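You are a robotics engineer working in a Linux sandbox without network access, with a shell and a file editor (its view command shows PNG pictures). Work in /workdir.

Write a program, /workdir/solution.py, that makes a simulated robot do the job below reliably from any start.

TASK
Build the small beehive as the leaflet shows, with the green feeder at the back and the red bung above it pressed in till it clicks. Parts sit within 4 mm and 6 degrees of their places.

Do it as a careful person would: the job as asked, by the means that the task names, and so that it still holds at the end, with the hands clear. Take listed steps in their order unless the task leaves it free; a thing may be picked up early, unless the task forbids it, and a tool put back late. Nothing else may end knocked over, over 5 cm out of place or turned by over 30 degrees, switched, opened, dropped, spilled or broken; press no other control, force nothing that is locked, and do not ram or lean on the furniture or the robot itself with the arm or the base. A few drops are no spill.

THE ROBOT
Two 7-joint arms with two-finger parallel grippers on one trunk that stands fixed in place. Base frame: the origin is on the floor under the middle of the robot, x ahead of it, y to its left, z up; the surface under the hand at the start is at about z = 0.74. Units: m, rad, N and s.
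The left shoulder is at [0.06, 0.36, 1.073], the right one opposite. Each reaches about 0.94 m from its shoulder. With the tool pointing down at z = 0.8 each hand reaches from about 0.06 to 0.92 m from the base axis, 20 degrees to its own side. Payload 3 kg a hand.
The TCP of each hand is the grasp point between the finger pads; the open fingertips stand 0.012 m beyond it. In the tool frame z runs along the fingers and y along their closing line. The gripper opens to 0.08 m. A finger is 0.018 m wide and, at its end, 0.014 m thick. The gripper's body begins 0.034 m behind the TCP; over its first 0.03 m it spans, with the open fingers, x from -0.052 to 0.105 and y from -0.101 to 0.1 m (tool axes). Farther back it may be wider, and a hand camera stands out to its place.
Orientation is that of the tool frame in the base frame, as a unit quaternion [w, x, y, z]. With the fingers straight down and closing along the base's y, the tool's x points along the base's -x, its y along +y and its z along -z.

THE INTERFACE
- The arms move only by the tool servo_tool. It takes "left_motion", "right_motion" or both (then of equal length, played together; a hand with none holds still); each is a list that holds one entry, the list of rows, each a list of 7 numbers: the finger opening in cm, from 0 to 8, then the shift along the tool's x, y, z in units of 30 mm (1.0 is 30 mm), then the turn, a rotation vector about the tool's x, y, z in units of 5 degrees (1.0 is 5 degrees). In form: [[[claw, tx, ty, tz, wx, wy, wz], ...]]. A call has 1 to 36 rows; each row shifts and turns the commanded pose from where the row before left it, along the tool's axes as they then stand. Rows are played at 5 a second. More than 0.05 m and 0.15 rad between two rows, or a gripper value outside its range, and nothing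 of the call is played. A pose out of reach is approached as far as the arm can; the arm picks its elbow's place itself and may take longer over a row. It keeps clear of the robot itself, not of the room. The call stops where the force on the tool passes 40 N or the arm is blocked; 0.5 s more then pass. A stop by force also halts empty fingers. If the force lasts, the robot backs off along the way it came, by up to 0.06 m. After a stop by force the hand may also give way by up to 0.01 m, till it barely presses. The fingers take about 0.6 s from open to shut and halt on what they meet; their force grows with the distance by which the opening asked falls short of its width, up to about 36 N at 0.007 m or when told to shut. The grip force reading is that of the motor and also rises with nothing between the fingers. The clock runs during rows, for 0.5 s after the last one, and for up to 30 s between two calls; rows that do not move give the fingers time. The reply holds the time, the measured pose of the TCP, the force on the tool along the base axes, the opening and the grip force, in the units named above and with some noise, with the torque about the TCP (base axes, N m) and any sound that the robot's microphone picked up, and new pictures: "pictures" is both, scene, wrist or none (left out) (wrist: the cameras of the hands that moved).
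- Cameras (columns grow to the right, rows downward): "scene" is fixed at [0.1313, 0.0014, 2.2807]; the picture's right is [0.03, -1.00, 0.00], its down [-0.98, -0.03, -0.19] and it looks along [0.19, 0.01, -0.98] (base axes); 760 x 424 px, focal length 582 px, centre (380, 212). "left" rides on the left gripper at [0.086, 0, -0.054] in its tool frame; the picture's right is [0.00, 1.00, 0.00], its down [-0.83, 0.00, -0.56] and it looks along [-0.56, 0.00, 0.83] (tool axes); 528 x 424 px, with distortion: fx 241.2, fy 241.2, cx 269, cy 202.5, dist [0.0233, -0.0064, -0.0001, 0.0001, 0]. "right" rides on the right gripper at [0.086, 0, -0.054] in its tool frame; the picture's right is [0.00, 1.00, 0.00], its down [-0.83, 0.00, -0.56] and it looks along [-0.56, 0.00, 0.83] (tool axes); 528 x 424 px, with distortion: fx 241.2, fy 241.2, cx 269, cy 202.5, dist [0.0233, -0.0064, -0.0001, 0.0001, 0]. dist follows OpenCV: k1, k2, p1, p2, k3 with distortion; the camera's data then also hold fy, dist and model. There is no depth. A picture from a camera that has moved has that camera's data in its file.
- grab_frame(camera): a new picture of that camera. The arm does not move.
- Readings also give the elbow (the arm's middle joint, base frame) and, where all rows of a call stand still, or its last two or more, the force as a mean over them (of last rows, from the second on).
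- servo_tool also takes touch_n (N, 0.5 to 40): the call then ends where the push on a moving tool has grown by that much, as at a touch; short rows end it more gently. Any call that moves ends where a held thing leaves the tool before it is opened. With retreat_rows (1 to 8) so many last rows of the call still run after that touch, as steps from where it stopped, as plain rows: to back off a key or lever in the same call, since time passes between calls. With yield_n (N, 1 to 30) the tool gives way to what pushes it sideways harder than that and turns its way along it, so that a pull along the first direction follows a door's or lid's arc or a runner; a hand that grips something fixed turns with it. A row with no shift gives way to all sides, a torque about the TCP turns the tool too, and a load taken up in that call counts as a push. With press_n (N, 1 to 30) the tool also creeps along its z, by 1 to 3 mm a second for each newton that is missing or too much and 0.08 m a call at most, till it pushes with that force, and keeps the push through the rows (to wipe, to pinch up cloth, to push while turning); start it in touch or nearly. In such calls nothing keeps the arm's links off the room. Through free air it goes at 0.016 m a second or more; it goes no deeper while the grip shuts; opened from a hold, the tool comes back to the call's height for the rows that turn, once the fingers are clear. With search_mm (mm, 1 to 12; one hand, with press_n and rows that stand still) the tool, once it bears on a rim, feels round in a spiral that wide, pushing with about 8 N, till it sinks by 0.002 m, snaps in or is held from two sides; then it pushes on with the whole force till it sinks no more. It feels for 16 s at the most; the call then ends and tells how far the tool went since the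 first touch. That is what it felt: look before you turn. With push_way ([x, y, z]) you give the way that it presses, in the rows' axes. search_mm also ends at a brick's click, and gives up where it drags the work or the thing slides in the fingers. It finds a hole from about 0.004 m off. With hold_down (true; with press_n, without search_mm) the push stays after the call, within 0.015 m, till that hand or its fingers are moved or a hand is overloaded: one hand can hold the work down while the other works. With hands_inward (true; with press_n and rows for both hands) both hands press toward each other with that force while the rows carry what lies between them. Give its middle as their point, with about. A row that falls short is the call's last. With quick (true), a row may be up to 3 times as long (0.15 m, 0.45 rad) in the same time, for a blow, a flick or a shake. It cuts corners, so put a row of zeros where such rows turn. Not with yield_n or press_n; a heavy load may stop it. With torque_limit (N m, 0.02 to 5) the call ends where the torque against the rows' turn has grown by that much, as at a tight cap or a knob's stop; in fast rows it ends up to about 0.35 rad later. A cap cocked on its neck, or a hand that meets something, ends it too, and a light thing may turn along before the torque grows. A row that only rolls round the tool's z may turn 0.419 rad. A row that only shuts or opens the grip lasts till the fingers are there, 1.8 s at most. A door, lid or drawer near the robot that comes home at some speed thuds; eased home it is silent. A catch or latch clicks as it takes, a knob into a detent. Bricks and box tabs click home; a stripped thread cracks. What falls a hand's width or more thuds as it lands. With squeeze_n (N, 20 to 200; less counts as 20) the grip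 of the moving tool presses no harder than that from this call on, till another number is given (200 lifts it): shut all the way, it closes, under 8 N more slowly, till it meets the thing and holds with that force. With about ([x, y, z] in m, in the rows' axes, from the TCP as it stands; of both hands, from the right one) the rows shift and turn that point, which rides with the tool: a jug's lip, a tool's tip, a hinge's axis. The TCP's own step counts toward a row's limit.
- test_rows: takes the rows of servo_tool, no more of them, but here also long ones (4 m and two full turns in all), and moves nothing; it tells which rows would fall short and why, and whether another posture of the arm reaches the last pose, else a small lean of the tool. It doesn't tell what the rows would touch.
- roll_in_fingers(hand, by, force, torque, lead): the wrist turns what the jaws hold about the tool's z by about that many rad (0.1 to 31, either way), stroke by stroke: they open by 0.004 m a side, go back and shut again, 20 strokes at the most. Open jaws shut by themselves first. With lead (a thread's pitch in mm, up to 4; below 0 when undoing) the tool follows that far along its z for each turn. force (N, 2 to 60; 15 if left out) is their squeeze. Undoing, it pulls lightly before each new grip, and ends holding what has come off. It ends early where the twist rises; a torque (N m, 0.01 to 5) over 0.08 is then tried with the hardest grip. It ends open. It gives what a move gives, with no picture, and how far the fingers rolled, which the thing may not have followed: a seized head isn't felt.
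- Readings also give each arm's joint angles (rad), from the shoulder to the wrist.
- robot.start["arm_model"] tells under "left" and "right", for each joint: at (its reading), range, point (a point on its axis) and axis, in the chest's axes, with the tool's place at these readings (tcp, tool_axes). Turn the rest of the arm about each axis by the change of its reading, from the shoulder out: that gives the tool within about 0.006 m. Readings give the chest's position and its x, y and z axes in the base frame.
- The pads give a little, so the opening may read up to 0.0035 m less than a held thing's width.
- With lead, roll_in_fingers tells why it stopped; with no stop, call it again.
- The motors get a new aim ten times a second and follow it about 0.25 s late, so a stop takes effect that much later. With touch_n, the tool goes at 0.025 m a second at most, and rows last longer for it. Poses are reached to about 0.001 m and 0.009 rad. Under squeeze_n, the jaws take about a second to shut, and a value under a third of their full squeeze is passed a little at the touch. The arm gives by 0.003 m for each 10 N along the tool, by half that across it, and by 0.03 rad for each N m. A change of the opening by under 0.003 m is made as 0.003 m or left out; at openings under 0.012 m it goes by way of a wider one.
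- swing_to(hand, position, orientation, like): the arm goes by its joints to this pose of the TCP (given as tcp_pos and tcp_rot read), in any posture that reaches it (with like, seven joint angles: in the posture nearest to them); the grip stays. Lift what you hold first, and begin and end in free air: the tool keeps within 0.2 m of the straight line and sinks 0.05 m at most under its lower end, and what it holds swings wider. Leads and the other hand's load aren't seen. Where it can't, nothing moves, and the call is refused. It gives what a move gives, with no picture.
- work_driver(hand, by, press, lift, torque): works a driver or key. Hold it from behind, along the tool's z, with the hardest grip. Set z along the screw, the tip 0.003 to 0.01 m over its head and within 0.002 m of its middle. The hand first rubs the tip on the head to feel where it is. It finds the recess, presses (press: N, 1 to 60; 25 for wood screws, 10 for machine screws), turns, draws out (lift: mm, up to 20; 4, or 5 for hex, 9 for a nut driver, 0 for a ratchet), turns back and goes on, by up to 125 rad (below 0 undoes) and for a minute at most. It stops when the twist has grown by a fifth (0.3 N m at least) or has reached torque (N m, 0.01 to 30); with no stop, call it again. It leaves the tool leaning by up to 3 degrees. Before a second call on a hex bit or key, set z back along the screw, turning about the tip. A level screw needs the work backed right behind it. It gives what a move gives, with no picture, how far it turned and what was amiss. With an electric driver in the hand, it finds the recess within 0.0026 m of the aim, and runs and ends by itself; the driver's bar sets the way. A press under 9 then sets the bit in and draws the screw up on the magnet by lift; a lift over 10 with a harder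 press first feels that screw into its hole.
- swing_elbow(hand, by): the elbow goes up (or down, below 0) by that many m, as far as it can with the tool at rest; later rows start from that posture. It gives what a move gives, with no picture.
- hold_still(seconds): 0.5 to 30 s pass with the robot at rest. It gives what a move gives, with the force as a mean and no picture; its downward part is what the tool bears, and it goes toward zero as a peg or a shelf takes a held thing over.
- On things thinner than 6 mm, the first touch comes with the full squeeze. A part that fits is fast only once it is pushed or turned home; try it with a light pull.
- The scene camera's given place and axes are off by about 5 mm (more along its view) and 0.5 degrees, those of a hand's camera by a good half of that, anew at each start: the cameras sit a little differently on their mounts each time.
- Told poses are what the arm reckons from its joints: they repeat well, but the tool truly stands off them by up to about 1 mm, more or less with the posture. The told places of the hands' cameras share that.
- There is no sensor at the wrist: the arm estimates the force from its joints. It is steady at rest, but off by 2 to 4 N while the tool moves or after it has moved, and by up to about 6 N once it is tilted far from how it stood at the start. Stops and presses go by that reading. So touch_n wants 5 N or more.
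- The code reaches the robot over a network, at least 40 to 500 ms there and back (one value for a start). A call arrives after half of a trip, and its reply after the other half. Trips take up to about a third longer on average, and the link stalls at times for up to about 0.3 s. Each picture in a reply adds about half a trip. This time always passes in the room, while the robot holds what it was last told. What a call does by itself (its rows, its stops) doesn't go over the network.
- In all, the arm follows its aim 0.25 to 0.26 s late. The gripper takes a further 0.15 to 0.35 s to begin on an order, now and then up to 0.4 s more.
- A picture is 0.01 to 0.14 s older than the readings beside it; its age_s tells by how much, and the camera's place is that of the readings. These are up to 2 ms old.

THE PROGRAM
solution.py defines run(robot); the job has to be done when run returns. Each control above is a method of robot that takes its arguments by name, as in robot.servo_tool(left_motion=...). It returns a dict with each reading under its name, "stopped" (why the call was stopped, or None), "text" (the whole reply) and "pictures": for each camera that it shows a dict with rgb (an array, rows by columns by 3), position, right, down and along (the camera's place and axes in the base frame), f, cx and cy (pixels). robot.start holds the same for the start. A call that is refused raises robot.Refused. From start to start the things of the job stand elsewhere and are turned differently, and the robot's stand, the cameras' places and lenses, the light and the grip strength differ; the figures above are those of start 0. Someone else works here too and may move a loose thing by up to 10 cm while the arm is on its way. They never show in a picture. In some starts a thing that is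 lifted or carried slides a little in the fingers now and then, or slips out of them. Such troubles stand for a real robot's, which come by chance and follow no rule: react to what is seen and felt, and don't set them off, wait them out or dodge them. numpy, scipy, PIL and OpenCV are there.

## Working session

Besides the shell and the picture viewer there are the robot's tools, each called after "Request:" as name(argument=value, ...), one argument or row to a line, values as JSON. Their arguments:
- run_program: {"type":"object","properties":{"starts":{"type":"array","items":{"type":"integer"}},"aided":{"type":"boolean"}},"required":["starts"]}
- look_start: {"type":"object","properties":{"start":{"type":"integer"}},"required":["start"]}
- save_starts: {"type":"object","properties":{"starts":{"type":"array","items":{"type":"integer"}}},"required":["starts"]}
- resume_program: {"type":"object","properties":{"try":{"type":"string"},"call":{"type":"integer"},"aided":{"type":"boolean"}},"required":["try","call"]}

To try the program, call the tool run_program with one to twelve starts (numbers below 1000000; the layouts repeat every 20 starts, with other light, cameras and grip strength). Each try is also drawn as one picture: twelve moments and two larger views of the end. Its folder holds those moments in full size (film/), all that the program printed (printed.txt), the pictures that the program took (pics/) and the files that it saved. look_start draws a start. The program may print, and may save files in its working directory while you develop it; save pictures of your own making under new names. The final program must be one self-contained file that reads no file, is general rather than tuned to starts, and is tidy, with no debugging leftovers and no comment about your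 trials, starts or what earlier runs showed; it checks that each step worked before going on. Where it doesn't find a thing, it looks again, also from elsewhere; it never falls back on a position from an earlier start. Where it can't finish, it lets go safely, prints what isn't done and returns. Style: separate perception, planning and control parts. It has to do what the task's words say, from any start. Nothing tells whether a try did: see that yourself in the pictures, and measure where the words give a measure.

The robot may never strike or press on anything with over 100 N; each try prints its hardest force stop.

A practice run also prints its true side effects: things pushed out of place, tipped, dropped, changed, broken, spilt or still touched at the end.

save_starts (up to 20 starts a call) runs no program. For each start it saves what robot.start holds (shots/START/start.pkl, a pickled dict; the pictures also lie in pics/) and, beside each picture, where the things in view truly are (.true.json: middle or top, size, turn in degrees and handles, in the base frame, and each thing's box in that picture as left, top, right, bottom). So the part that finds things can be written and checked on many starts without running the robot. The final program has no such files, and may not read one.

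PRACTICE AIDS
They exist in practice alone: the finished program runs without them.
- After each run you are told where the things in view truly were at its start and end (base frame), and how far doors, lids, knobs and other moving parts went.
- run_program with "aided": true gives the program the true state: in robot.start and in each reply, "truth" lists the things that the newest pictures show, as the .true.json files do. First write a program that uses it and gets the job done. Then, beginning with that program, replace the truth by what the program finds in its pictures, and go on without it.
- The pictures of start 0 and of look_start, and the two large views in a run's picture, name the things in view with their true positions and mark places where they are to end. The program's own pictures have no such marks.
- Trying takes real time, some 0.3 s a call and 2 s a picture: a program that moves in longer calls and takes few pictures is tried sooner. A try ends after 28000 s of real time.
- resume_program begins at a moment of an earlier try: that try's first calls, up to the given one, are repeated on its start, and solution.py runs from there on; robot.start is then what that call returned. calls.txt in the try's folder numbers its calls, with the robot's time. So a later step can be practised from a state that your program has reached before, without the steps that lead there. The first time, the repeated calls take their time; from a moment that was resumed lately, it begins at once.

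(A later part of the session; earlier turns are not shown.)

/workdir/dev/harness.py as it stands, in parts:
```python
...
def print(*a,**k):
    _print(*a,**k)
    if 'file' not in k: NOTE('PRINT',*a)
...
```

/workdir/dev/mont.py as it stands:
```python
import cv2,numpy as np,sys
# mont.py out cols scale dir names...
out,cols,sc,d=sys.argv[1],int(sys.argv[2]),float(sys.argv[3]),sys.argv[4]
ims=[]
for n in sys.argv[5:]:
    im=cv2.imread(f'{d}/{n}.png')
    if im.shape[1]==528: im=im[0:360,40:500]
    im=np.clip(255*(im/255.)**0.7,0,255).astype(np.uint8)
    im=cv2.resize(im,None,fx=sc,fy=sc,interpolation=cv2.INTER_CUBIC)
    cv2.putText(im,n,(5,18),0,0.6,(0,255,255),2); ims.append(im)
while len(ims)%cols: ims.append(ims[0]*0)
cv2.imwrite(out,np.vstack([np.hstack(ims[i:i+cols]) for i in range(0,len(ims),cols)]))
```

View /workdir/v/a.png

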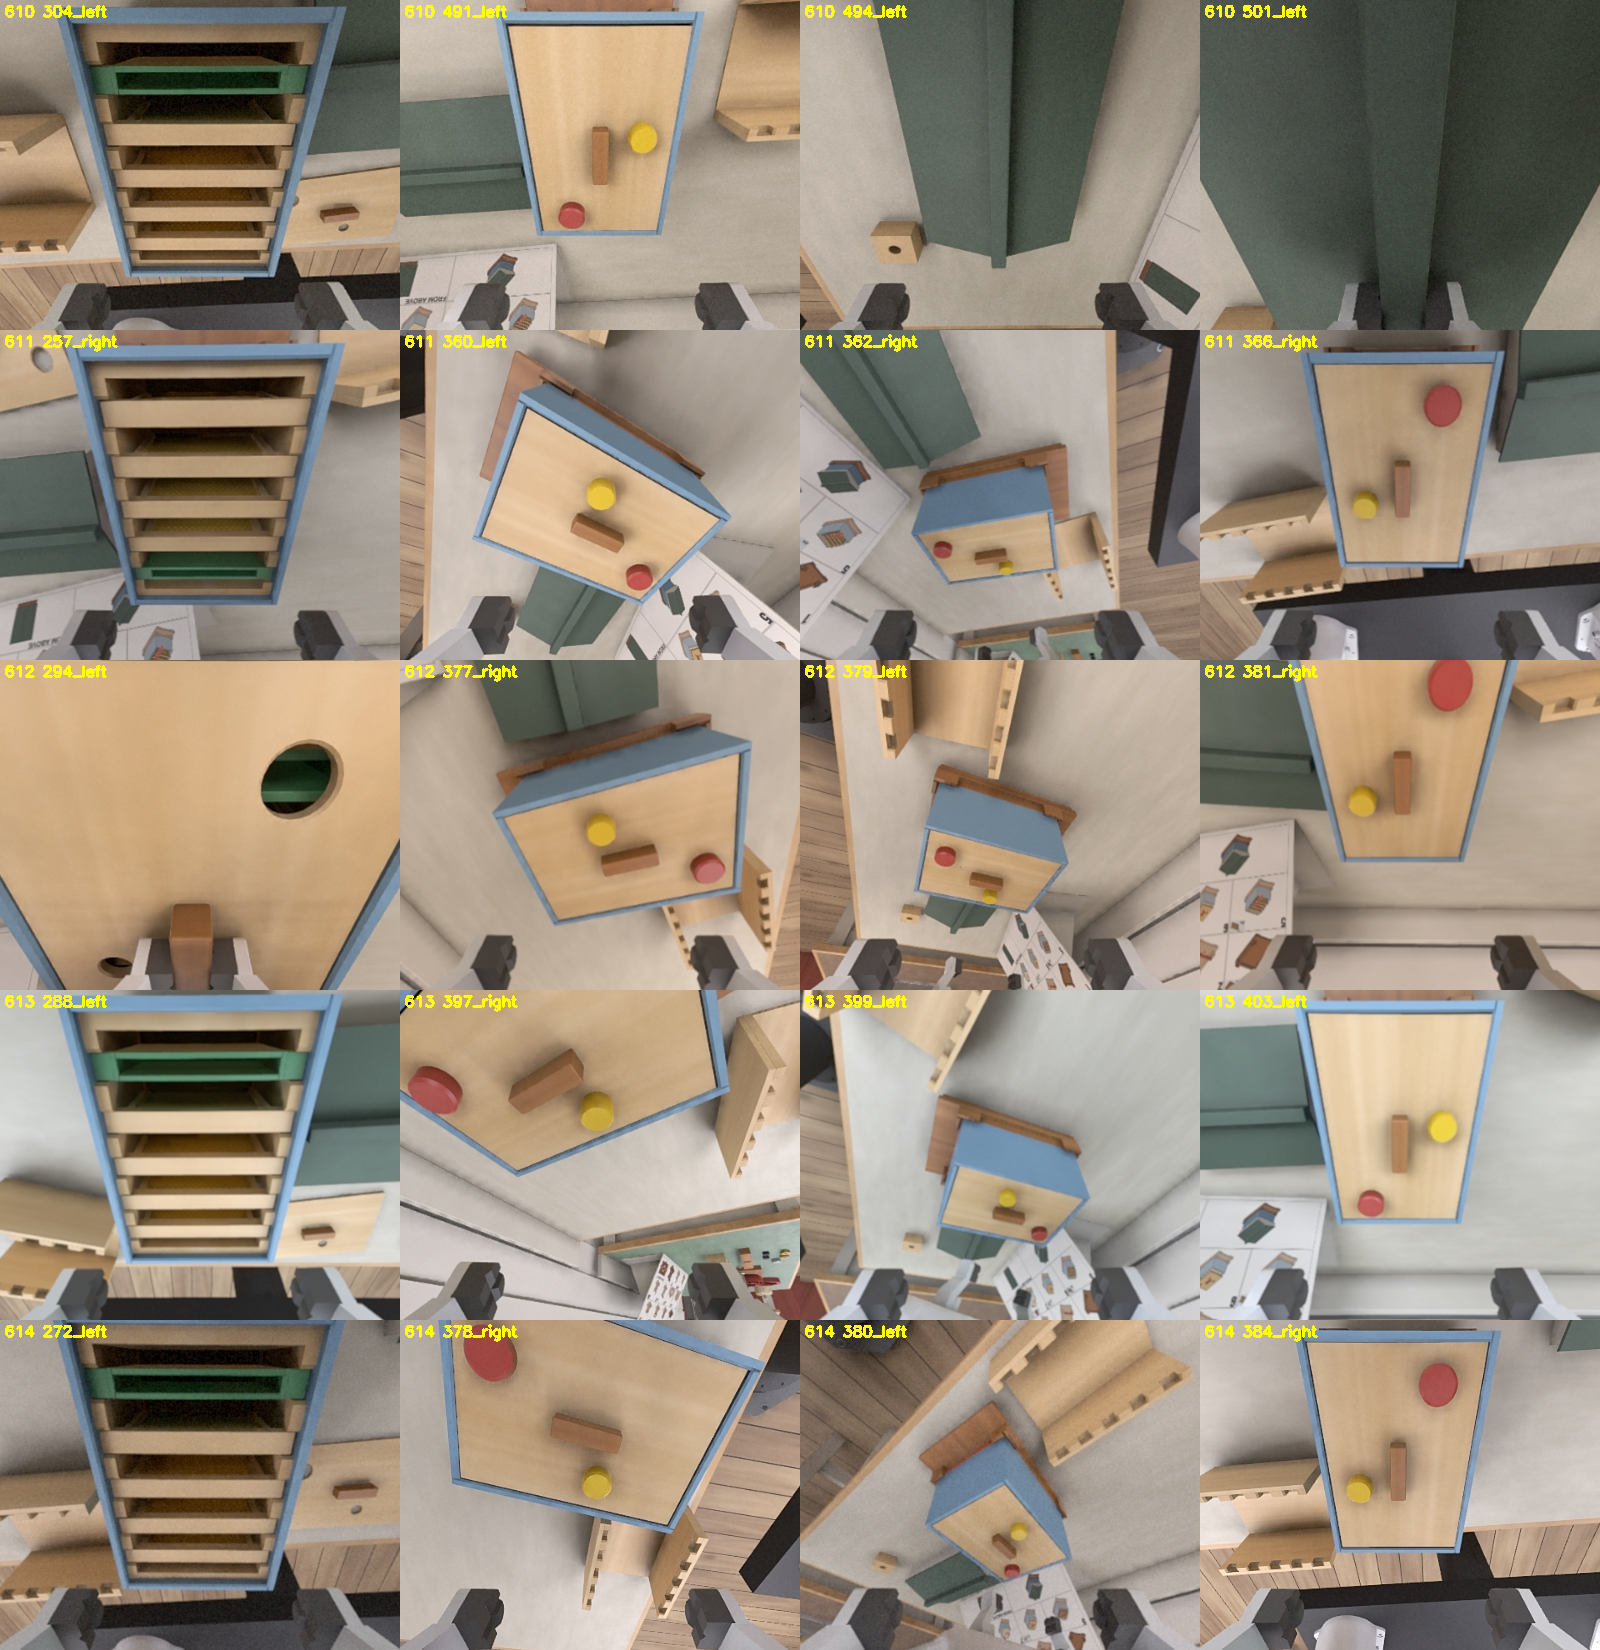

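View /workdir/v/b.png

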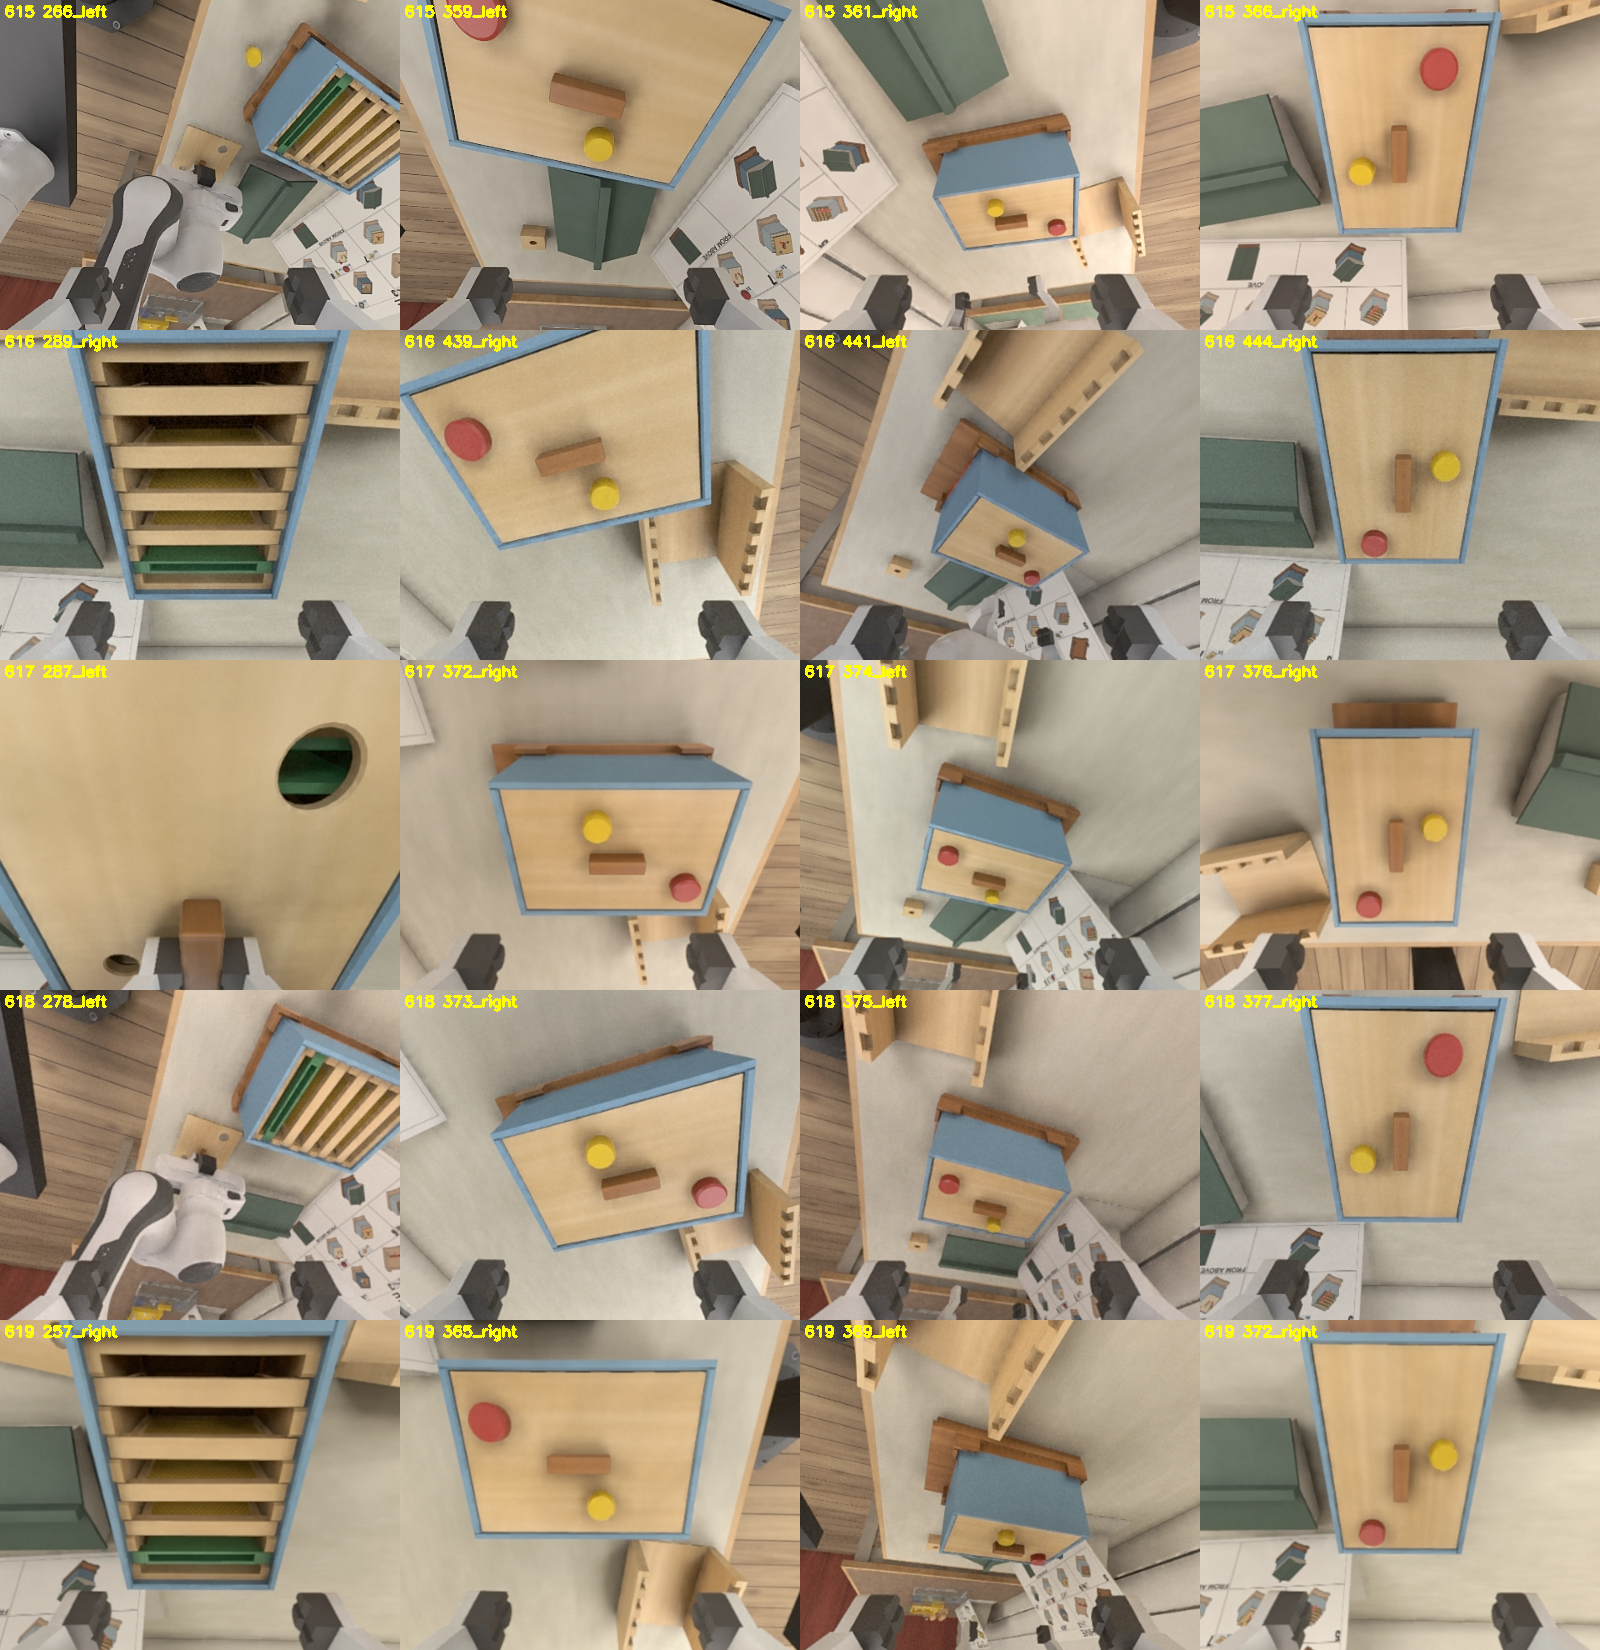

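View /workdir/v/c.png

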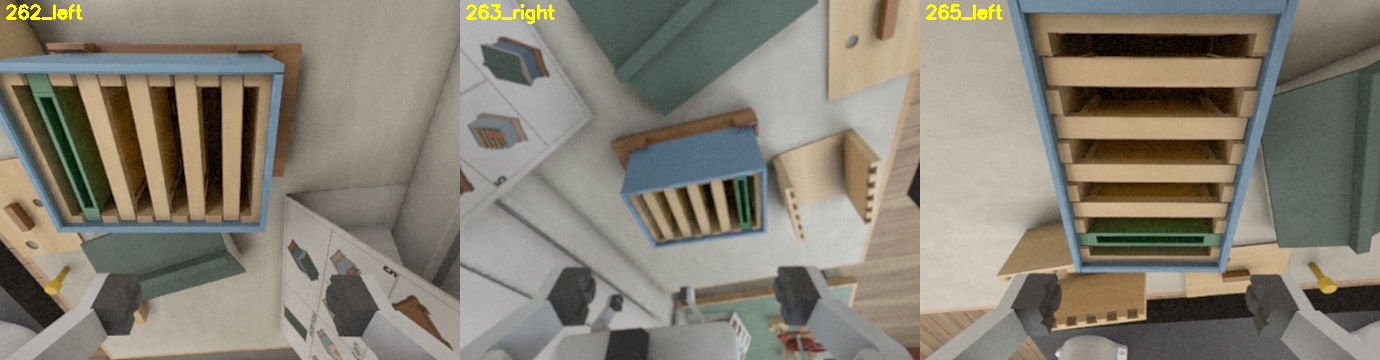

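```bash
cd /workdir; cmp solution.py dev/final_053.py && echo saved; for s in 0 1 2 3 4 5 6 7 8 9; do n=9; [ $s = 0 ] && n=11; echo 61$s $(grep grab_frame runs/054_start61$s/calls.txt | tail -$n | head -1); done
cat > solution.py <<'E'
def run(robot):
    robot.hold_still(seconds=0.5)
    for side in ("left", "right"):
        robot.grab_frame(camera=side)
E
```

```text
saved
610 441 869.4 s grab_frame
611 323 677.5 s grab_frame
612 339 709.6 s grab_frame
613 358 760.9 s grab_frame
614 339 685.2 s grab_frame
615 323 629.1 s grab_frame
616 397 822.0 s grab_frame
617 333 605.8 s grab_frame
618 333 638.4 s grab_frame
619 329 590.0 s grab_frame
```

Request:
resume_program(
  try="054_start610",
  call=441,
)

```text
start 610: the program ran to its end; ended at 871 s after 3 calls; force stops 0; side effects: none; picture: runs/055_start610/film.png
truly, at the start (base frame, m): hive floor middle [0.536, 0.188, 0.767], turned -94.0 degrees; entrance block middle [0.572, 0.607, 0.748], turned -9.0 degrees; hive body middle [0.709, 0.432, 0.796], turned 22.0 degrees; comb frame middle [0.492, 0.475, 0.793], turned -2.0 degrees; comb frame middle [0.491, 0.442, 0.793], turned -2.0 degrees; comb frame middle [0.489, 0.374, 0.793], turned -2.0 degrees; comb frame middle [0.488, 0.34, 0.793], turned -2.0 degrees; frame feeder middle [0.49, 0.408, 0.793], turned -2.0 degrees; crown board middle [0.404, -0.016, 0.751], turned 5.0 degrees; queen cage middle [0.631, -0.22, 0.767], turned 46.0 degrees; hive roof middle [0.605, -0.035, 0.782], turned 0.0 degrees; feed bung middle [0.361, -0.193, 0.75], turned 109.0 degrees; cage block middle [0.47, -0.175, 0.755], turned -90.0 degrees; frame stand middle [0.49, 0.408, 0.789], turned -2.0 degrees; leaflet middle [0.88, -0.117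, 0.873], turned -83.0 degrees
truly, at the end (base frame, m): hive floor middle [0.536, 0.188, 0.767], turned -94.0 degrees; entrance block middle [0.46, 0.193, 0.776], turned -94.0 degrees; hive body middle [0.554, 0.185, 0.84], turned 86.0 degrees; crown board middle [0.555, 0.186, 0.901], turned -94.0 degrees; queen cage middle [0.542, 0.223, 0.882], turned 86.0 degrees; hive roof middle [0.605, -0.035, 0.782], turned 0.0 degrees; feed bung middle [0.621, 0.151, 0.899], turned 61.0 degrees; frame stand middle [0.51, 0.441, 0.789], turned -2.0 degrees
```

Request:
resume_program(
  try="054_start616",
  call=397,
)

```text
start 616: the program ran to its end; ended at 825 s after 3 calls; force stops 0; side effects: none; picture: runs/056_start616/film.png
truly, at the start (base frame, m): hive floor middle [0.649, 0.029, 0.767], turned -90.0 degrees; entrance block middle [0.575, 0.454, 0.748], turned 178.0 degrees; hive body middle [0.8, 0.286, 0.796], turned 100.0 degrees; comb frame middle [0.562, 0.286, 0.793], turned -4.0 degrees; comb frame middle [0.559, 0.252, 0.793], turned -4.0 degrees; comb frame middle [0.554, 0.185, 0.793], turned -4.0 degrees; comb frame middle [0.552, 0.151, 0.793], turned -4.0 degrees; frame feeder middle [0.557, 0.219, 0.793], turned -4.0 degrees; crown board middle [0.498, -0.188, 0.751], turned 3.0 degrees; queen cage middle [0.501, -0.324, 0.767], turned 37.0 degrees; hive roof middle [0.744, -0.233, 0.782], turned 177.0 degrees; feed bung middle [0.499, -0.395, 0.75], turned -97.0 degrees; frame stand middle [0.557, 0.219, 0.789], turned -4.0 degrees; cage block middle [0.57, -0.325, 0.755], turned -90.0 degrees
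truly, at the end (base frame, m): hive floor middle [0.649, 0.029, 0.767], turned -90.0 degrees; entrance block middle [0.572, 0.029, 0.776], turned 90.0 degrees; hive body middle [0.668, 0.029, 0.84], turned 90.0 degrees; crown board middle [0.668, 0.03, 0.901], turned -90.0 degrees; queen cage middle [0.652, 0.066, 0.882], turned 66.0 degrees; hive roof middle [0.744, -0.233, 0.782], turned 177.0 degrees; feed bung middle [0.736, 0.0, 0.899], turned -82.0 degrees; frame stand middle [0.556, 0.218, 0.789], turned -4.0 degrees
```

Request:
resume_program(
  try="054_start611",
  call=323,
)

```text
start 611: the program ran to its end; ended at 680 s after 3 calls; force stops 0; side effects: none; picture: runs/057_start611/film.png
truly, at the start (base frame, m): hive floor middle [0.48, 0.1, 0.767], turned -97.0 degrees; entrance block middle [0.471, 0.446, 0.748], turned 169.0 degrees; hive body middle [0.623, 0.293, 0.796], turned 94.0 degrees; comb frame middle [0.367, 0.381, 0.793], turned 4.0 degrees; comb frame middle [0.369, 0.347, 0.793], turned 4.0 degrees; comb frame middle [0.374, 0.28, 0.793], turned 4.0 degrees; comb frame middle [0.376, 0.246, 0.793], turned 4.0 degrees; frame feeder middle [0.371, 0.314, 0.793], turned 4.0 degrees; crown board middle [0.353, -0.125, 0.751], turned 4.0 degrees; queen cage middle [0.284, 0.048, 0.767], turned 0.0 degrees; hive roof middle [0.55, -0.151, 0.782], turned -1.0 degrees; feed bung middle [0.358, -0.336, 0.75], turned 111.0 degrees; frame stand middle [0.371, 0.314, 0.789], turned 4.0 degrees
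truly, at the end (base frame, m): hive floor middle [0.48, 0.1, 0.767], turned -97.0 degrees; entrance block middle [0.404, 0.11, 0.776], turned 83.0 degrees; hive body middle [0.497, 0.098, 0.84], turned 83.0 degrees; crown board middle [0.497, 0.097, 0.901], turned -97.0 degrees; queen cage middle [0.485, 0.134, 0.882], turned 52.0 degrees; hive roof middle [0.55, -0.151, 0.782], turned -1.0 degrees; feed bung middle [0.561, 0.059, 0.899], turned -107.0 degrees; frame stand middle [0.371, 0.312, 0.789], turned 4.0 degrees; leaflet middle [0.79, -0.138, 0.873], turned -80.0 degrees
```

Request:
resume_program(
  try="054_start612",
  call=339,
)

```text
start 612: the program ran to its end; ended at 712 s after 3 calls; force stops 0; side effects: none; picture: runs/058_start612/film.png
truly, at the start (base frame, m): hive floor middle [0.696, 0.113, 0.767], turned 90.0 degrees; entrance block middle [0.681, 0.533, 0.748], turned -127.0 degrees; hive body middle [0.838, 0.357, 0.796], turned 102.0 degrees; comb frame middle [0.558, 0.385, 0.793], turned 9.0 degrees; comb frame middle [0.563, 0.351, 0.793], turned 9.0 degrees; comb frame middle [0.573, 0.284, 0.793], turned 9.0 degrees; comb frame middle [0.578, 0.25, 0.793], turned 9.0 degrees; frame feeder middle [0.568, 0.317, 0.793], turned 9.0 degrees; crown board middle [0.504, -0.103, 0.751], turned 6.0 degrees; queen cage middle [0.496, -0.359, 0.767], turned 81.0 degrees; hive roof middle [0.697, -0.106, 0.782], turned -3.0 degrees; feed bung middle [0.457, -0.258, 0.75], turned -1.0 degrees; frame stand middle [0.568, 0.317, 0.789], turned 9.0 degrees; cage block middle [0.57, -0.275, 0.755], turned -90.0 degrees
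truly, at the end (base frame, m): hive floor middle [0.696, 0.113, 0.767], turned 90.0 degrees; hive body middle [0.679, 0.114, 0.84], turned 90.0 degrees; crown board middle [0.679, 0.114, 0.9], turned 91.0 degrees; queen cage middle [0.697, 0.078, 0.882], turned 111.0 degrees; hive roof middle [0.697, -0.106, 0.782], turned -3.0 degrees; feed bung middle [0.611, 0.143, 0.899], turned 90.0 degrees; frame stand middle [0.568, 0.317, 0.789], turned 9.0 degrees
```

Request:
resume_program(
  try="054_start613",
  call=358,
)

```text
start 613: the program ran to its end; ended at 764 s after 3 calls; force stops 0; side effects: none; picture: runs/059_start613/film.png
truly, at the start (base frame, m): hive floor middle [0.644, 0.206, 0.767], turned -90.0 degrees; entrance block middle [0.447, 0.565, 0.748], turned -5.0 degrees; hive body middle [0.723, 0.468, 0.796], turned -150.0 degrees; comb frame middle [0.493, 0.492, 0.793], turned -15.0 degrees; comb frame middle [0.484, 0.459, 0.793], turned -15.0 degrees; comb frame middle [0.465, 0.394, 0.793], turned -15.0 degrees; comb frame middle [0.456, 0.361, 0.793], turned -15.0 degrees; frame feeder middle [0.475, 0.426, 0.793], turned -15.0 degrees; crown board middle [0.465, 0.008, 0.751], turned 8.0 degrees; queen cage middle [0.66, -0.207, 0.767], turned 39.0 degrees; hive roof middle [0.667, -0.02, 0.782], turned 3.0 degrees; frame stand middle [0.475, 0.426, 0.789], turned -15.0 degrees; cage block middle [0.52, -0.175, 0.755], turned -90.0 degrees; leaflet middle [0.925, -0.141, 0.873], turned -92.0 degrees
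truly, at the end (base frame, m): hive floor middle [0.644, 0.206, 0.767], turned -90.0 degrees; entrance block middle [0.568, 0.206, 0.776], turned -90.0 degrees; hive body middle [0.663, 0.205, 0.84], turned -90.0 degrees; crown board middle [0.663, 0.206, 0.901], turned -90.0 degrees; queen cage middle [0.647, 0.242, 0.882], turned 39.0 degrees; hive roof middle [0.667, -0.02, 0.782], turned 3.0 degrees; feed bung middle [0.731, 0.175, 0.899], turned -119.0 degrees; frame stand middle [0.475, 0.429, 0.789], turned -15.0 degrees
```

Request:
resume_program(
  try="054_start614",
  call=339,
)

```text
start 614: the program ran to its end; ended at 687 s after 3 calls; force stops 0; side effects: none; picture: runs/060_start614/film.png
truly, at the start (base frame, m): hive floor middle [0.541, 0.19, 0.767], turned -95.0 degrees; entrance block middle [0.737, 0.608, 0.748], turned 16.0 degrees; hive body middle [0.637, 0.41, 0.796], turned 5.0 degrees; comb frame middle [0.454, 0.463, 0.793], turned 0.0 degrees; comb frame middle [0.454, 0.429, 0.793], turned 0.0 degrees; comb frame middle [0.455, 0.361, 0.793], turned 0.0 degrees; comb frame middle [0.455, 0.327, 0.793], turned 0.0 degrees; frame feeder middle [0.455, 0.395, 0.793], turned 0.0 degrees; crown board middle [0.472, -0.015, 0.751], turned 0.0 degrees; queen cage middle [0.554, -0.188, 0.767], turned -8.0 degrees; hive roof middle [0.716, -0.117, 0.782], turned -2.0 degrees; feed bung middle [0.456, -0.198, 0.75], turned 166.0 degrees; frame stand middle [0.455, 0.395, 0.789], turned 0.0 degrees; cage block middle [0.55, -0.226, 0.755], turned -75.0 degrees
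truly, at the end (base frame, m): hive floor middle [0.541, 0.19, 0.767], turned -95.0 degrees; entrance block middle [0.465, 0.197, 0.776], turned -95.0 degrees; hive body middle [0.558, 0.189, 0.84], turned 85.0 degrees; crown board middle [0.559, 0.188, 0.901], turned -95.0 degrees; queen cage middle [0.545, 0.226, 0.882], turned 32.0 degrees; hive roof middle [0.716, -0.117, 0.782], turned -2.0 degrees; feed bung middle [0.624, 0.153, 0.899], turned 131.0 degrees; frame stand middle [0.455, 0.395, 0.789], turned 0.0 degrees
```

Request:
resume_program(
  try="054_start615",
  call=323,
)

```text
start 615: the program ran to its end; ended at 631 s after 3 calls; force stops 0; side effects: none; picture: runs/061_start615/film.png
truly, at the start (base frame, m): hive floor middle [0.63, 0.005, 0.767], turned 82.0 degrees; entrance block middle [0.536, 0.379, 0.748], turned 8.0 degrees; hive body middle [0.665, 0.22, 0.796], turned 0.0 degrees; comb frame middle [0.455, 0.292, 0.793], turned 6.0 degrees; comb frame middle [0.459, 0.258, 0.793], turned 6.0 degrees; comb frame middle [0.466, 0.191, 0.793], turned 6.0 degrees; comb frame middle [0.47, 0.157, 0.793], turned 6.0 degrees; frame feeder middle [0.462, 0.225, 0.793], turned 6.0 degrees; crown board middle [0.464, -0.223, 0.751], turned -2.0 degrees; queen cage middle [0.459, 0.039, 0.767], turned 141.0 degrees; hive roof middle [0.654, -0.264, 0.782], turned 3.0 degrees; feed bung middle [0.45, -0.424, 0.75], turned -128.0 degrees; frame stand middle [0.462, 0.225, 0.789], turned 6.0 degrees
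truly, at the end (base frame, m): hive floor middle [0.63, 0.005, 0.767], turned 82.0 degrees; hive body middle [0.613, 0.007, 0.84], turned 82.0 degrees; crown board middle [0.614, 0.007, 0.901], turned 82.0 degrees; queen cage middle [0.626, -0.031, 0.882], turned 73.0 degrees; hive roof middle [0.654, -0.264, 0.782], turned 3.0 degrees; feed bung middle [0.551, 0.046, 0.899], turned -76.0 degrees; frame stand middle [0.462, 0.224, 0.789], turned 6.0 degrees; leaflet middle [0.923, -0.236, 0.873], turned -98.0 degrees
```

Request:
resume_program(
  try="054_start617",
  call=333,
)

```text
start 617: the program ran to its end; ended at 607 s after 3 calls; force stops 0; side effects: none; picture: runs/062_start617/film.png
truly, at the start (base frame, m): hive floor middle [0.647, 0.135, 0.767], turned 90.0 degrees; entrance block middle [0.487, 0.547, 0.748], turned -171.0 degrees; hive body middle [0.812, 0.361, 0.796], turned 95.0 degrees; comb frame middle [0.504, 0.417, 0.793], turned 11.0 degrees; comb frame middle [0.511, 0.384, 0.793], turned 11.0 degrees; comb frame middle [0.524, 0.317, 0.793], turned 11.0 degrees; comb frame middle [0.53, 0.284, 0.793], turned 11.0 degrees; frame feeder middle [0.517, 0.35, 0.793], turned 11.0 degrees; crown board middle [0.473, -0.059, 0.751], turned -4.0 degrees; queen cage middle [0.581, -0.345, 0.767], turned 12.0 degrees; hive roof middle [0.683, -0.172, 0.782], turned 169.0 degrees; feed bung middle [0.433, -0.243, 0.75], turned -93.0 degrees; frame stand middle [0.517, 0.35, 0.789], turned 11.0 degrees; cage block middle [0.52, -0.225, 0.755], turned -90.0 degrees
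truly, at the end (base frame, m): hive floor middle [0.647, 0.135, 0.767], turned 90.0 degrees; hive body middle [0.63, 0.135, 0.84], turned 90.0 degrees; crown board middle [0.63, 0.134, 0.901], turned 90.0 degrees; queen cage middle [0.648, 0.098, 0.882], turned 56.0 degrees; hive roof middle [0.683, -0.172, 0.782], turned 169.0 degrees; feed bung middle [0.562, 0.164, 0.899], turned -63.0 degrees; frame stand middle [0.517, 0.351, 0.789], turned 11.0 degrees
```

Request:
resume_program(
  try="054_start618",
  call=333,
)

```text
start 618: the program ran to its end; ended at 640 s after 3 calls; force stops 0; side effects: none; picture: runs/063_start618/film.png
truly, at the start (base frame, m): hive floor middle [0.683, 0.057, 0.767], turned 91.0 degrees; entrance block middle [0.533, 0.491, 0.748], turned 134.0 degrees; hive body middle [0.761, 0.313, 0.796], turned -177.0 degrees; comb frame middle [0.517, 0.346, 0.793], turned 7.0 degrees; comb frame middle [0.522, 0.312, 0.793], turned 7.0 degrees; comb frame middle [0.53, 0.245, 0.793], turned 7.0 degrees; comb frame middle [0.535, 0.211, 0.793], turned 7.0 degrees; frame feeder middle [0.526, 0.279, 0.793], turned 7.0 degrees; crown board middle [0.551, -0.177, 0.751], turned 0.0 degrees; queen cage middle [0.64, -0.431, 0.767], turned 4.0 degrees; hive roof middle [0.756, -0.309, 0.782], turned 92.0 degrees; feed bung middle [0.498, -0.362, 0.75], turned -94.0 degrees; cage block middle [0.57, -0.325, 0.755], turned -90.0 degrees; frame stand middle [0.526, 0.279, 0.789], turned 7.0 degrees
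truly, at the end (base frame, m): hive floor middle [0.684, 0.057, 0.767], turned 91.0 degrees; hive body middle [0.667, 0.057, 0.84], turned -89.0 degrees; crown board middle [0.667, 0.057, 0.901], turned 91.0 degrees; queen cage middle [0.685, 0.021, 0.882], turned 34.0 degrees; hive roof middle [0.756, -0.309, 0.782], turned 92.0 degrees; feed bung middle [0.599, 0.086, 0.899], turned -47.0 degrees; frame stand middle [0.526, 0.278, 0.789], turned 7.0 degrees
```

Request:
resume_program(
  try="054_start619",
  call=329,
)

```text
start 619: the program ran to its end; ended at 591 s after 3 calls; force stops 0; side effects: none; picture: runs/064_start619/film.png
truly, at the start (base frame, m): hive floor middle [0.587, 0.083, 0.767], turned -89.0 degrees; entrance block middle [0.71, 0.486, 0.748], turned -43.0 degrees; hive body middle [0.711, 0.309, 0.796], turned -6.0 degrees; comb frame middle [0.477, 0.386, 0.793], turned -5.0 degrees; comb frame middle [0.474, 0.352, 0.793], turned -5.0 degrees; comb frame middle [0.468, 0.285, 0.793], turned -5.0 degrees; comb frame middle [0.465, 0.251, 0.793], turned -5.0 degrees; frame feeder middle [0.471, 0.319, 0.793], turned -5.0 degrees; crown board middle [0.464, -0.122, 0.751], turned -10.0 degrees; queen cage middle [0.397, -0.329, 0.767], turned -88.0 degrees; hive roof middle [0.675, -0.172, 0.782], turned 2.0 degrees; feed bung middle [0.53, -0.379, 0.75], turned -178.0 degrees; frame stand middle [0.471, 0.319, 0.789], turned -5.0 degrees; cage block middle [0.52, -0.275, 0.755], turned -90.0 degrees; leaflet middle [0.903, -0.201, 0.873], turned -85.0 degrees
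truly, at the end (base frame, m): hive floor middle [0.587, 0.083, 0.767], turned -89.0 degrees; entrance block middle [0.51, 0.082, 0.776], turned -89.0 degrees; hive body middle [0.604, 0.083, 0.84], turned 91.0 degrees; crown board middle [0.604, 0.084, 0.901], turned -89.0 degrees; queen cage middle [0.585, 0.119, 0.882], turned -57.0 degrees; hive roof middle [0.675, -0.172, 0.782], turned 2.0 degrees; feed bung middle [0.672, 0.055, 0.899], turned -162.0 degrees; frame stand middle [0.471, 0.321, 0.789], turned -5.0 degrees
```

```bash
cd /workdir; cp dev/final_053.py solution.py; md5sum solution.py runs/054_start619/solution.py runs/053_start600/solution.py; rm -rf __pycache__
python - <<'E'
import numpy as np
# floor x,y,yaw ; body ; board ; cage ; bung ; roof (true places, mm)
D={610:((536,188,-94),(554,185),(555,186),(542,223),(621,151),(556,186)),
611:((480,100,-97),(497,98),(497,97),(485,134),(561,59),(496,98)),
612:((696,113,90),(679,114),(679,114),(697,78),(611,143),(679,114)),
613:((644,206,-90),(663,205),(663,206),(647,242),(731,175),(665,205)),
614:((541,190,-95),(558,189),(559,188),(545,226),(624,153),(559,189)),
615:((630,5,82),(613,7),(614,7),(626,-31),(551,46),(614,6)),
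616:((649,29,-90),(668,29),(668,30),(652,66),(736,0),(667,29)),
617:((647,135,90),(630,135),(630,134),(648,98),(562,164),(630,135)),
618:((684,57,91),(667,57),(667,57),(685,21),(599,86),(667,56)),
619:((587,83,-89),(604,83),(604,84),(585,119),(672,55),(605,82))}
nom=np.array([(0,17.5),(0,17.5),(-36,.4),(30,85.7),(0,17.5)])
for s,(f,*p) in D.items():
    a=np.radians(f[2]); R=np.array([[np.cos(a),-np.sin(a)],[np.sin(a),np.cos(a)]])
    print(s,np.round(np.linalg.norm((np.array(p)-f[:2])@R-nom,axis=1),1))
E
ls runs/054_start610/pics | grep png | awk -F_ '$1>330 && $1<470' | sed 's/.png//' | tr '\n' ' '
```

```text
79504dbb65feccd9285fc05f89726f33  solution.py
79504dbb65feccd9285fc05f89726f33  runs/054_start619/solution.py
79504dbb65feccd9285fc05f89726f33  runs/053_start600/solution.py
610 [1.9 1.7 3.2 1.9 2.7]
611 [0.4 0.9 1.7 0.9 1.4]
612 [1.1 1.1 1.7 0.7 1.1]
613 [1.8 1.5 2.6 1.6 3.6]
614 [0.7 0.7 0.5 0.4 0.8]
615 [0.5 1.4 1.5 1.8 2. ]
616 [1.5 1.8 2.8 1.6 0.5]
617 [0.5 1.1 1.7 1.2 0.5]
618 [0.6 0.6 0.8 1.3 0.9]
619 [0.6 0.9 1.8 1.3 1.4]
335_left 336_right 339_right 354_right 356_right 361_right 364_right 371_right 377_right 380_right 386_right 388_left 394_left 396_left 398_left 409_right 411_right 414_right 418_right 425_right 430_right 433_right 440_right 442_left 458_left 460_right 463_right 
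```

View /workdir/runs/054_start610/film.png

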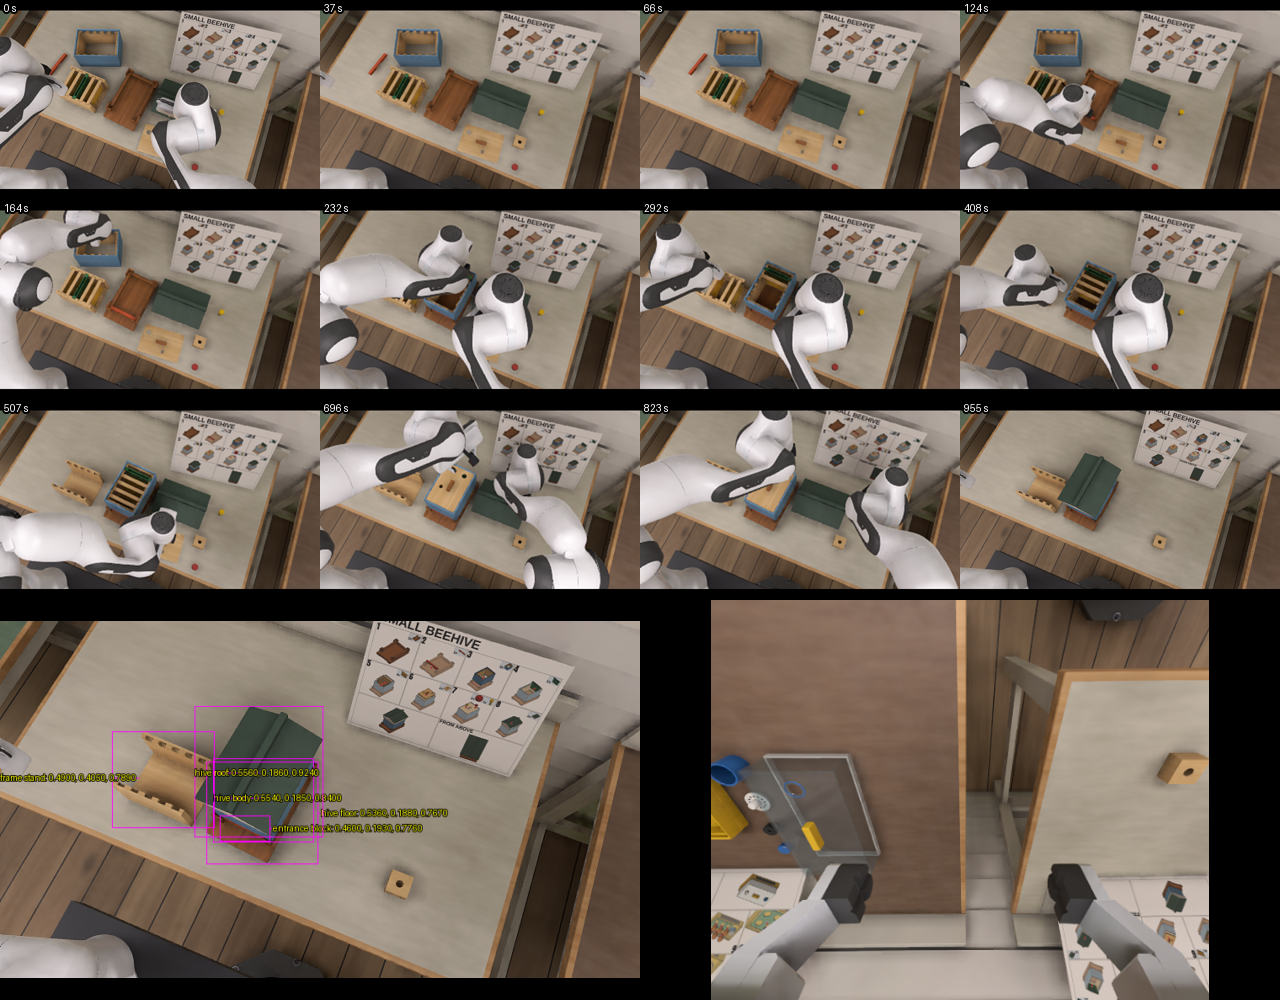

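```bash
cd /workdir; python dev/mont.py v/a.png 5 0.7 runs/054_start610/pics 339_right 354_right 356_right 364_right 371_right 377_right 380_right 386_right 388_left 394_left 409_right 418_right 425_right 440_right 458_left; cat runs/05[34]_*/printed.txt | sort | uniq -c | sort -rn; python -c "
import ast;ast.parse(open('solution.py').read());print('ok')"; grep -n -i "start [0-9]\|trial\|debug\|todo" solution.py
```

```text
     20 The hive is built.
      1 Trouble: the queen cage is not where it was.
      1 Trouble: the feeder slipped out of the fingers.
      1 Trouble: the entrance block does not sit in its place.
      1 Trouble: the comb frame slipped out of the fingers.
      1 Trouble: the bung slipped out of the fingers.
      1 Trouble: the bung is not seen in its place.
      1 Trouble: could not take the entrance block: the fingers closed to 0 mm.
      1 Trouble: could not take the crown board: the hand met something on its way.
      1 Trouble: could not take the crown board: the fingers closed to 0 mm.
      1 Trouble: could not take the comb frame: it is not seen in the fingers as it should be.
      1 Trouble: could not take the bung: the fingers closed to 0 mm.
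      1 Trouble: could not take the body: the hand met something on its way.
ok
```

View /workdir/v/a.png

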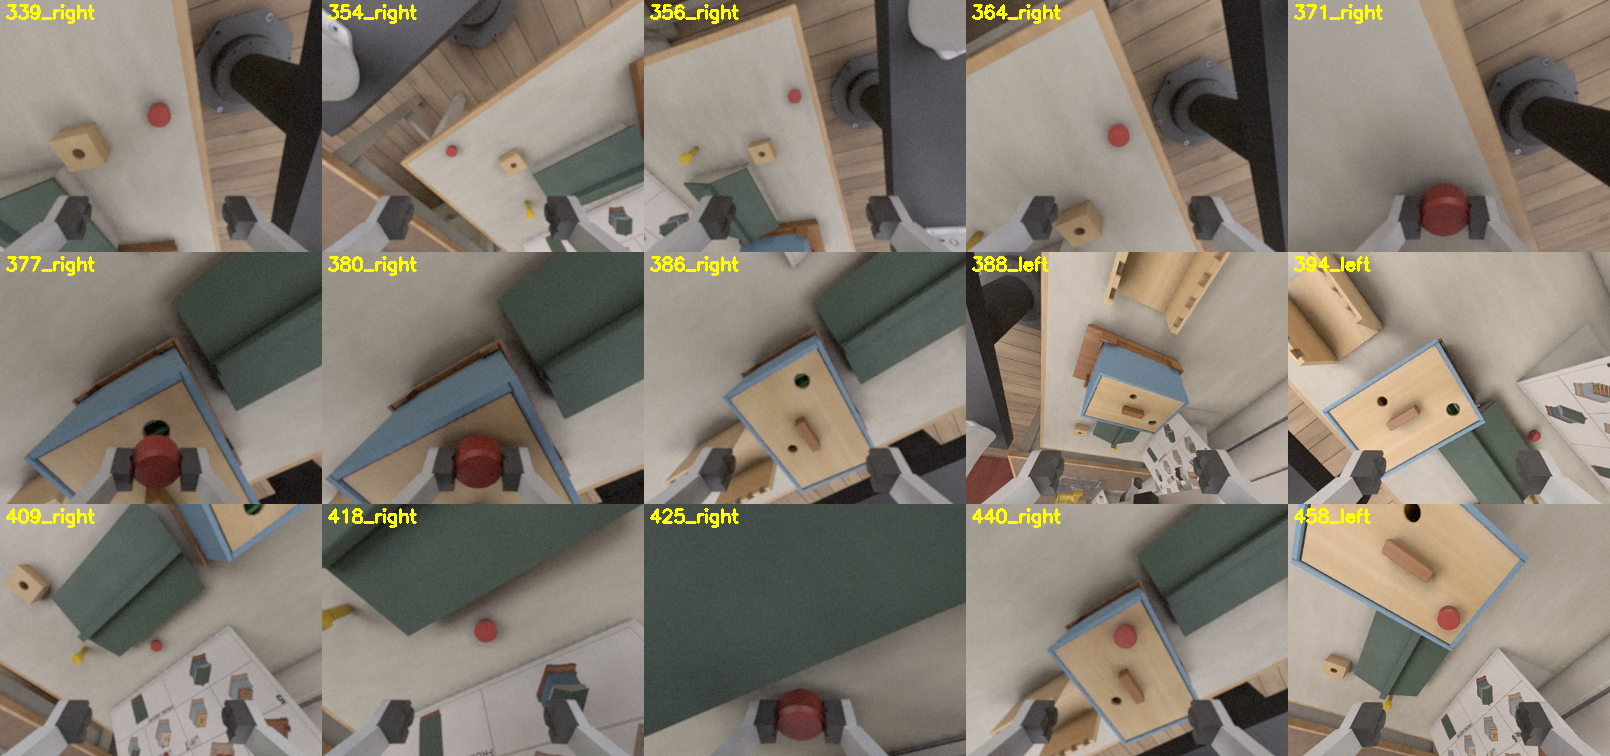

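```bash
cd /workdir; paste <(grep grab_frame runs/054_start610/calls.txt) <(ls runs/054_start610/pics | grep png | grep -v '^000') | awk '$1>300 && $1<400'; sed -n 325,350p runs/054_start610/calls.txt; for p in 371_right 377_right 380_right 386_right 430_right 433_right; do tr -d '\n ' < runs/054_start610/pics/$p.json | cut -c1-130; echo; done; python dev/mont.py v/a.png 2 1.6 runs/054_start610/pics 377_right 380_right 430_right 433_right
```

```text
312 586.3 s grab_frame	354_right.png
314 590.4 s grab_frame	356_right.png
318 597.1 s grab_frame	361_right.png
321 613.6 s grab_frame	364_right.png
328 624.4 s grab_frame	371_right.png
333 636.2 s grab_frame	377_right.png
336 639.5 s grab_frame	380_right.png
342 646.7 s grab_frame	386_right.png
344 649.8 s grab_frame	388_left.png
349 661.7 s grab_frame	394_left.png
351 666.6 s grab_frame	396_left.png
353 670.5 s grab_frame	398_left.png
363 716.5 s grab_frame	409_right.png
365 720.6 s grab_frame	411_right.png
368 726.2 s grab_frame	414_right.png
371 745.4 s grab_frame	418_right.png
378 756.7 s grab_frame	425_right.png
383 771.0 s grab_frame	430_right.png
386 774.5 s grab_frame	433_right.png
392 781.6 s grab_frame	440_right.png
394 784.7 s grab_frame	442_left.png
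325 622.4 s servo_tool
326 623.6 s servo_tool
327 624.4 s servo_tool
328 624.4 s grab_frame
329 626.5 s servo_tool
330 630.9 s servo_tool
331 634.3 s servo_tool
332 636.1 s servo_tool
333 636.2 s grab_frame
334 638.1 s servo_tool
335 639.5 s servo_tool
336 639.5 s grab_frame
337 641.2 s servo_tool
338 642.0 s servo_tool
339 644.0 s servo_tool
340 645.4 s servo_tool
341 646.6 s servo_tool
342 646.7 s grab_frame
343 649.7 s servo_tool
344 649.8 s grab_frame
345 656.7 s servo_tool
346 659.9 s servo_tool
347 660.7 s swing_elbow
348 661.6 s swing_elbow
349 661.7 s grab_frame
350 666.5 s servo_tool
{"position":[0.3305,-0.3482,0.8282],"right":[-0.9088,0.4127,0.0618],"down":[0.4028,0.8291,0.3876],"along":[0.1088,0.3771,-0.9198],

{"position":[0.6788,0.109,1.0024],"right":[-0.5695,-0.822,-0.0014],"down":[-0.762,0.5273,0.376],"along":[-0.3084,0.2152,-0.9266],"

{"position":[0.68,0.1102,0.9832],"right":[-0.5633,-0.8263,-0.0041],"down":[-0.7673,0.5213,0.3735],"along":[-0.3064,0.2135,-0.9276]

{"position":[0.673,0.1147,1.0985],"right":[-0.5637,-0.826,-0.0012],"down":[-0.7648,0.5214,0.3784],"along":[-0.3119,0.2143,-0.9256]

{"position":[0.6808,0.1094,1.0012],"right":[-0.5593,-0.8289,-0.0086],"down":[-0.7694,0.5153,0.3773],"along":[-0.3083,0.2176,-0.926

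{"position":[0.6799,0.1106,0.9819],"right":[-0.5663,-0.8242,-0.009],"down":[-0.7653,0.5217,0.377],"along":[-0.306,0.2203,-0.9262],
```

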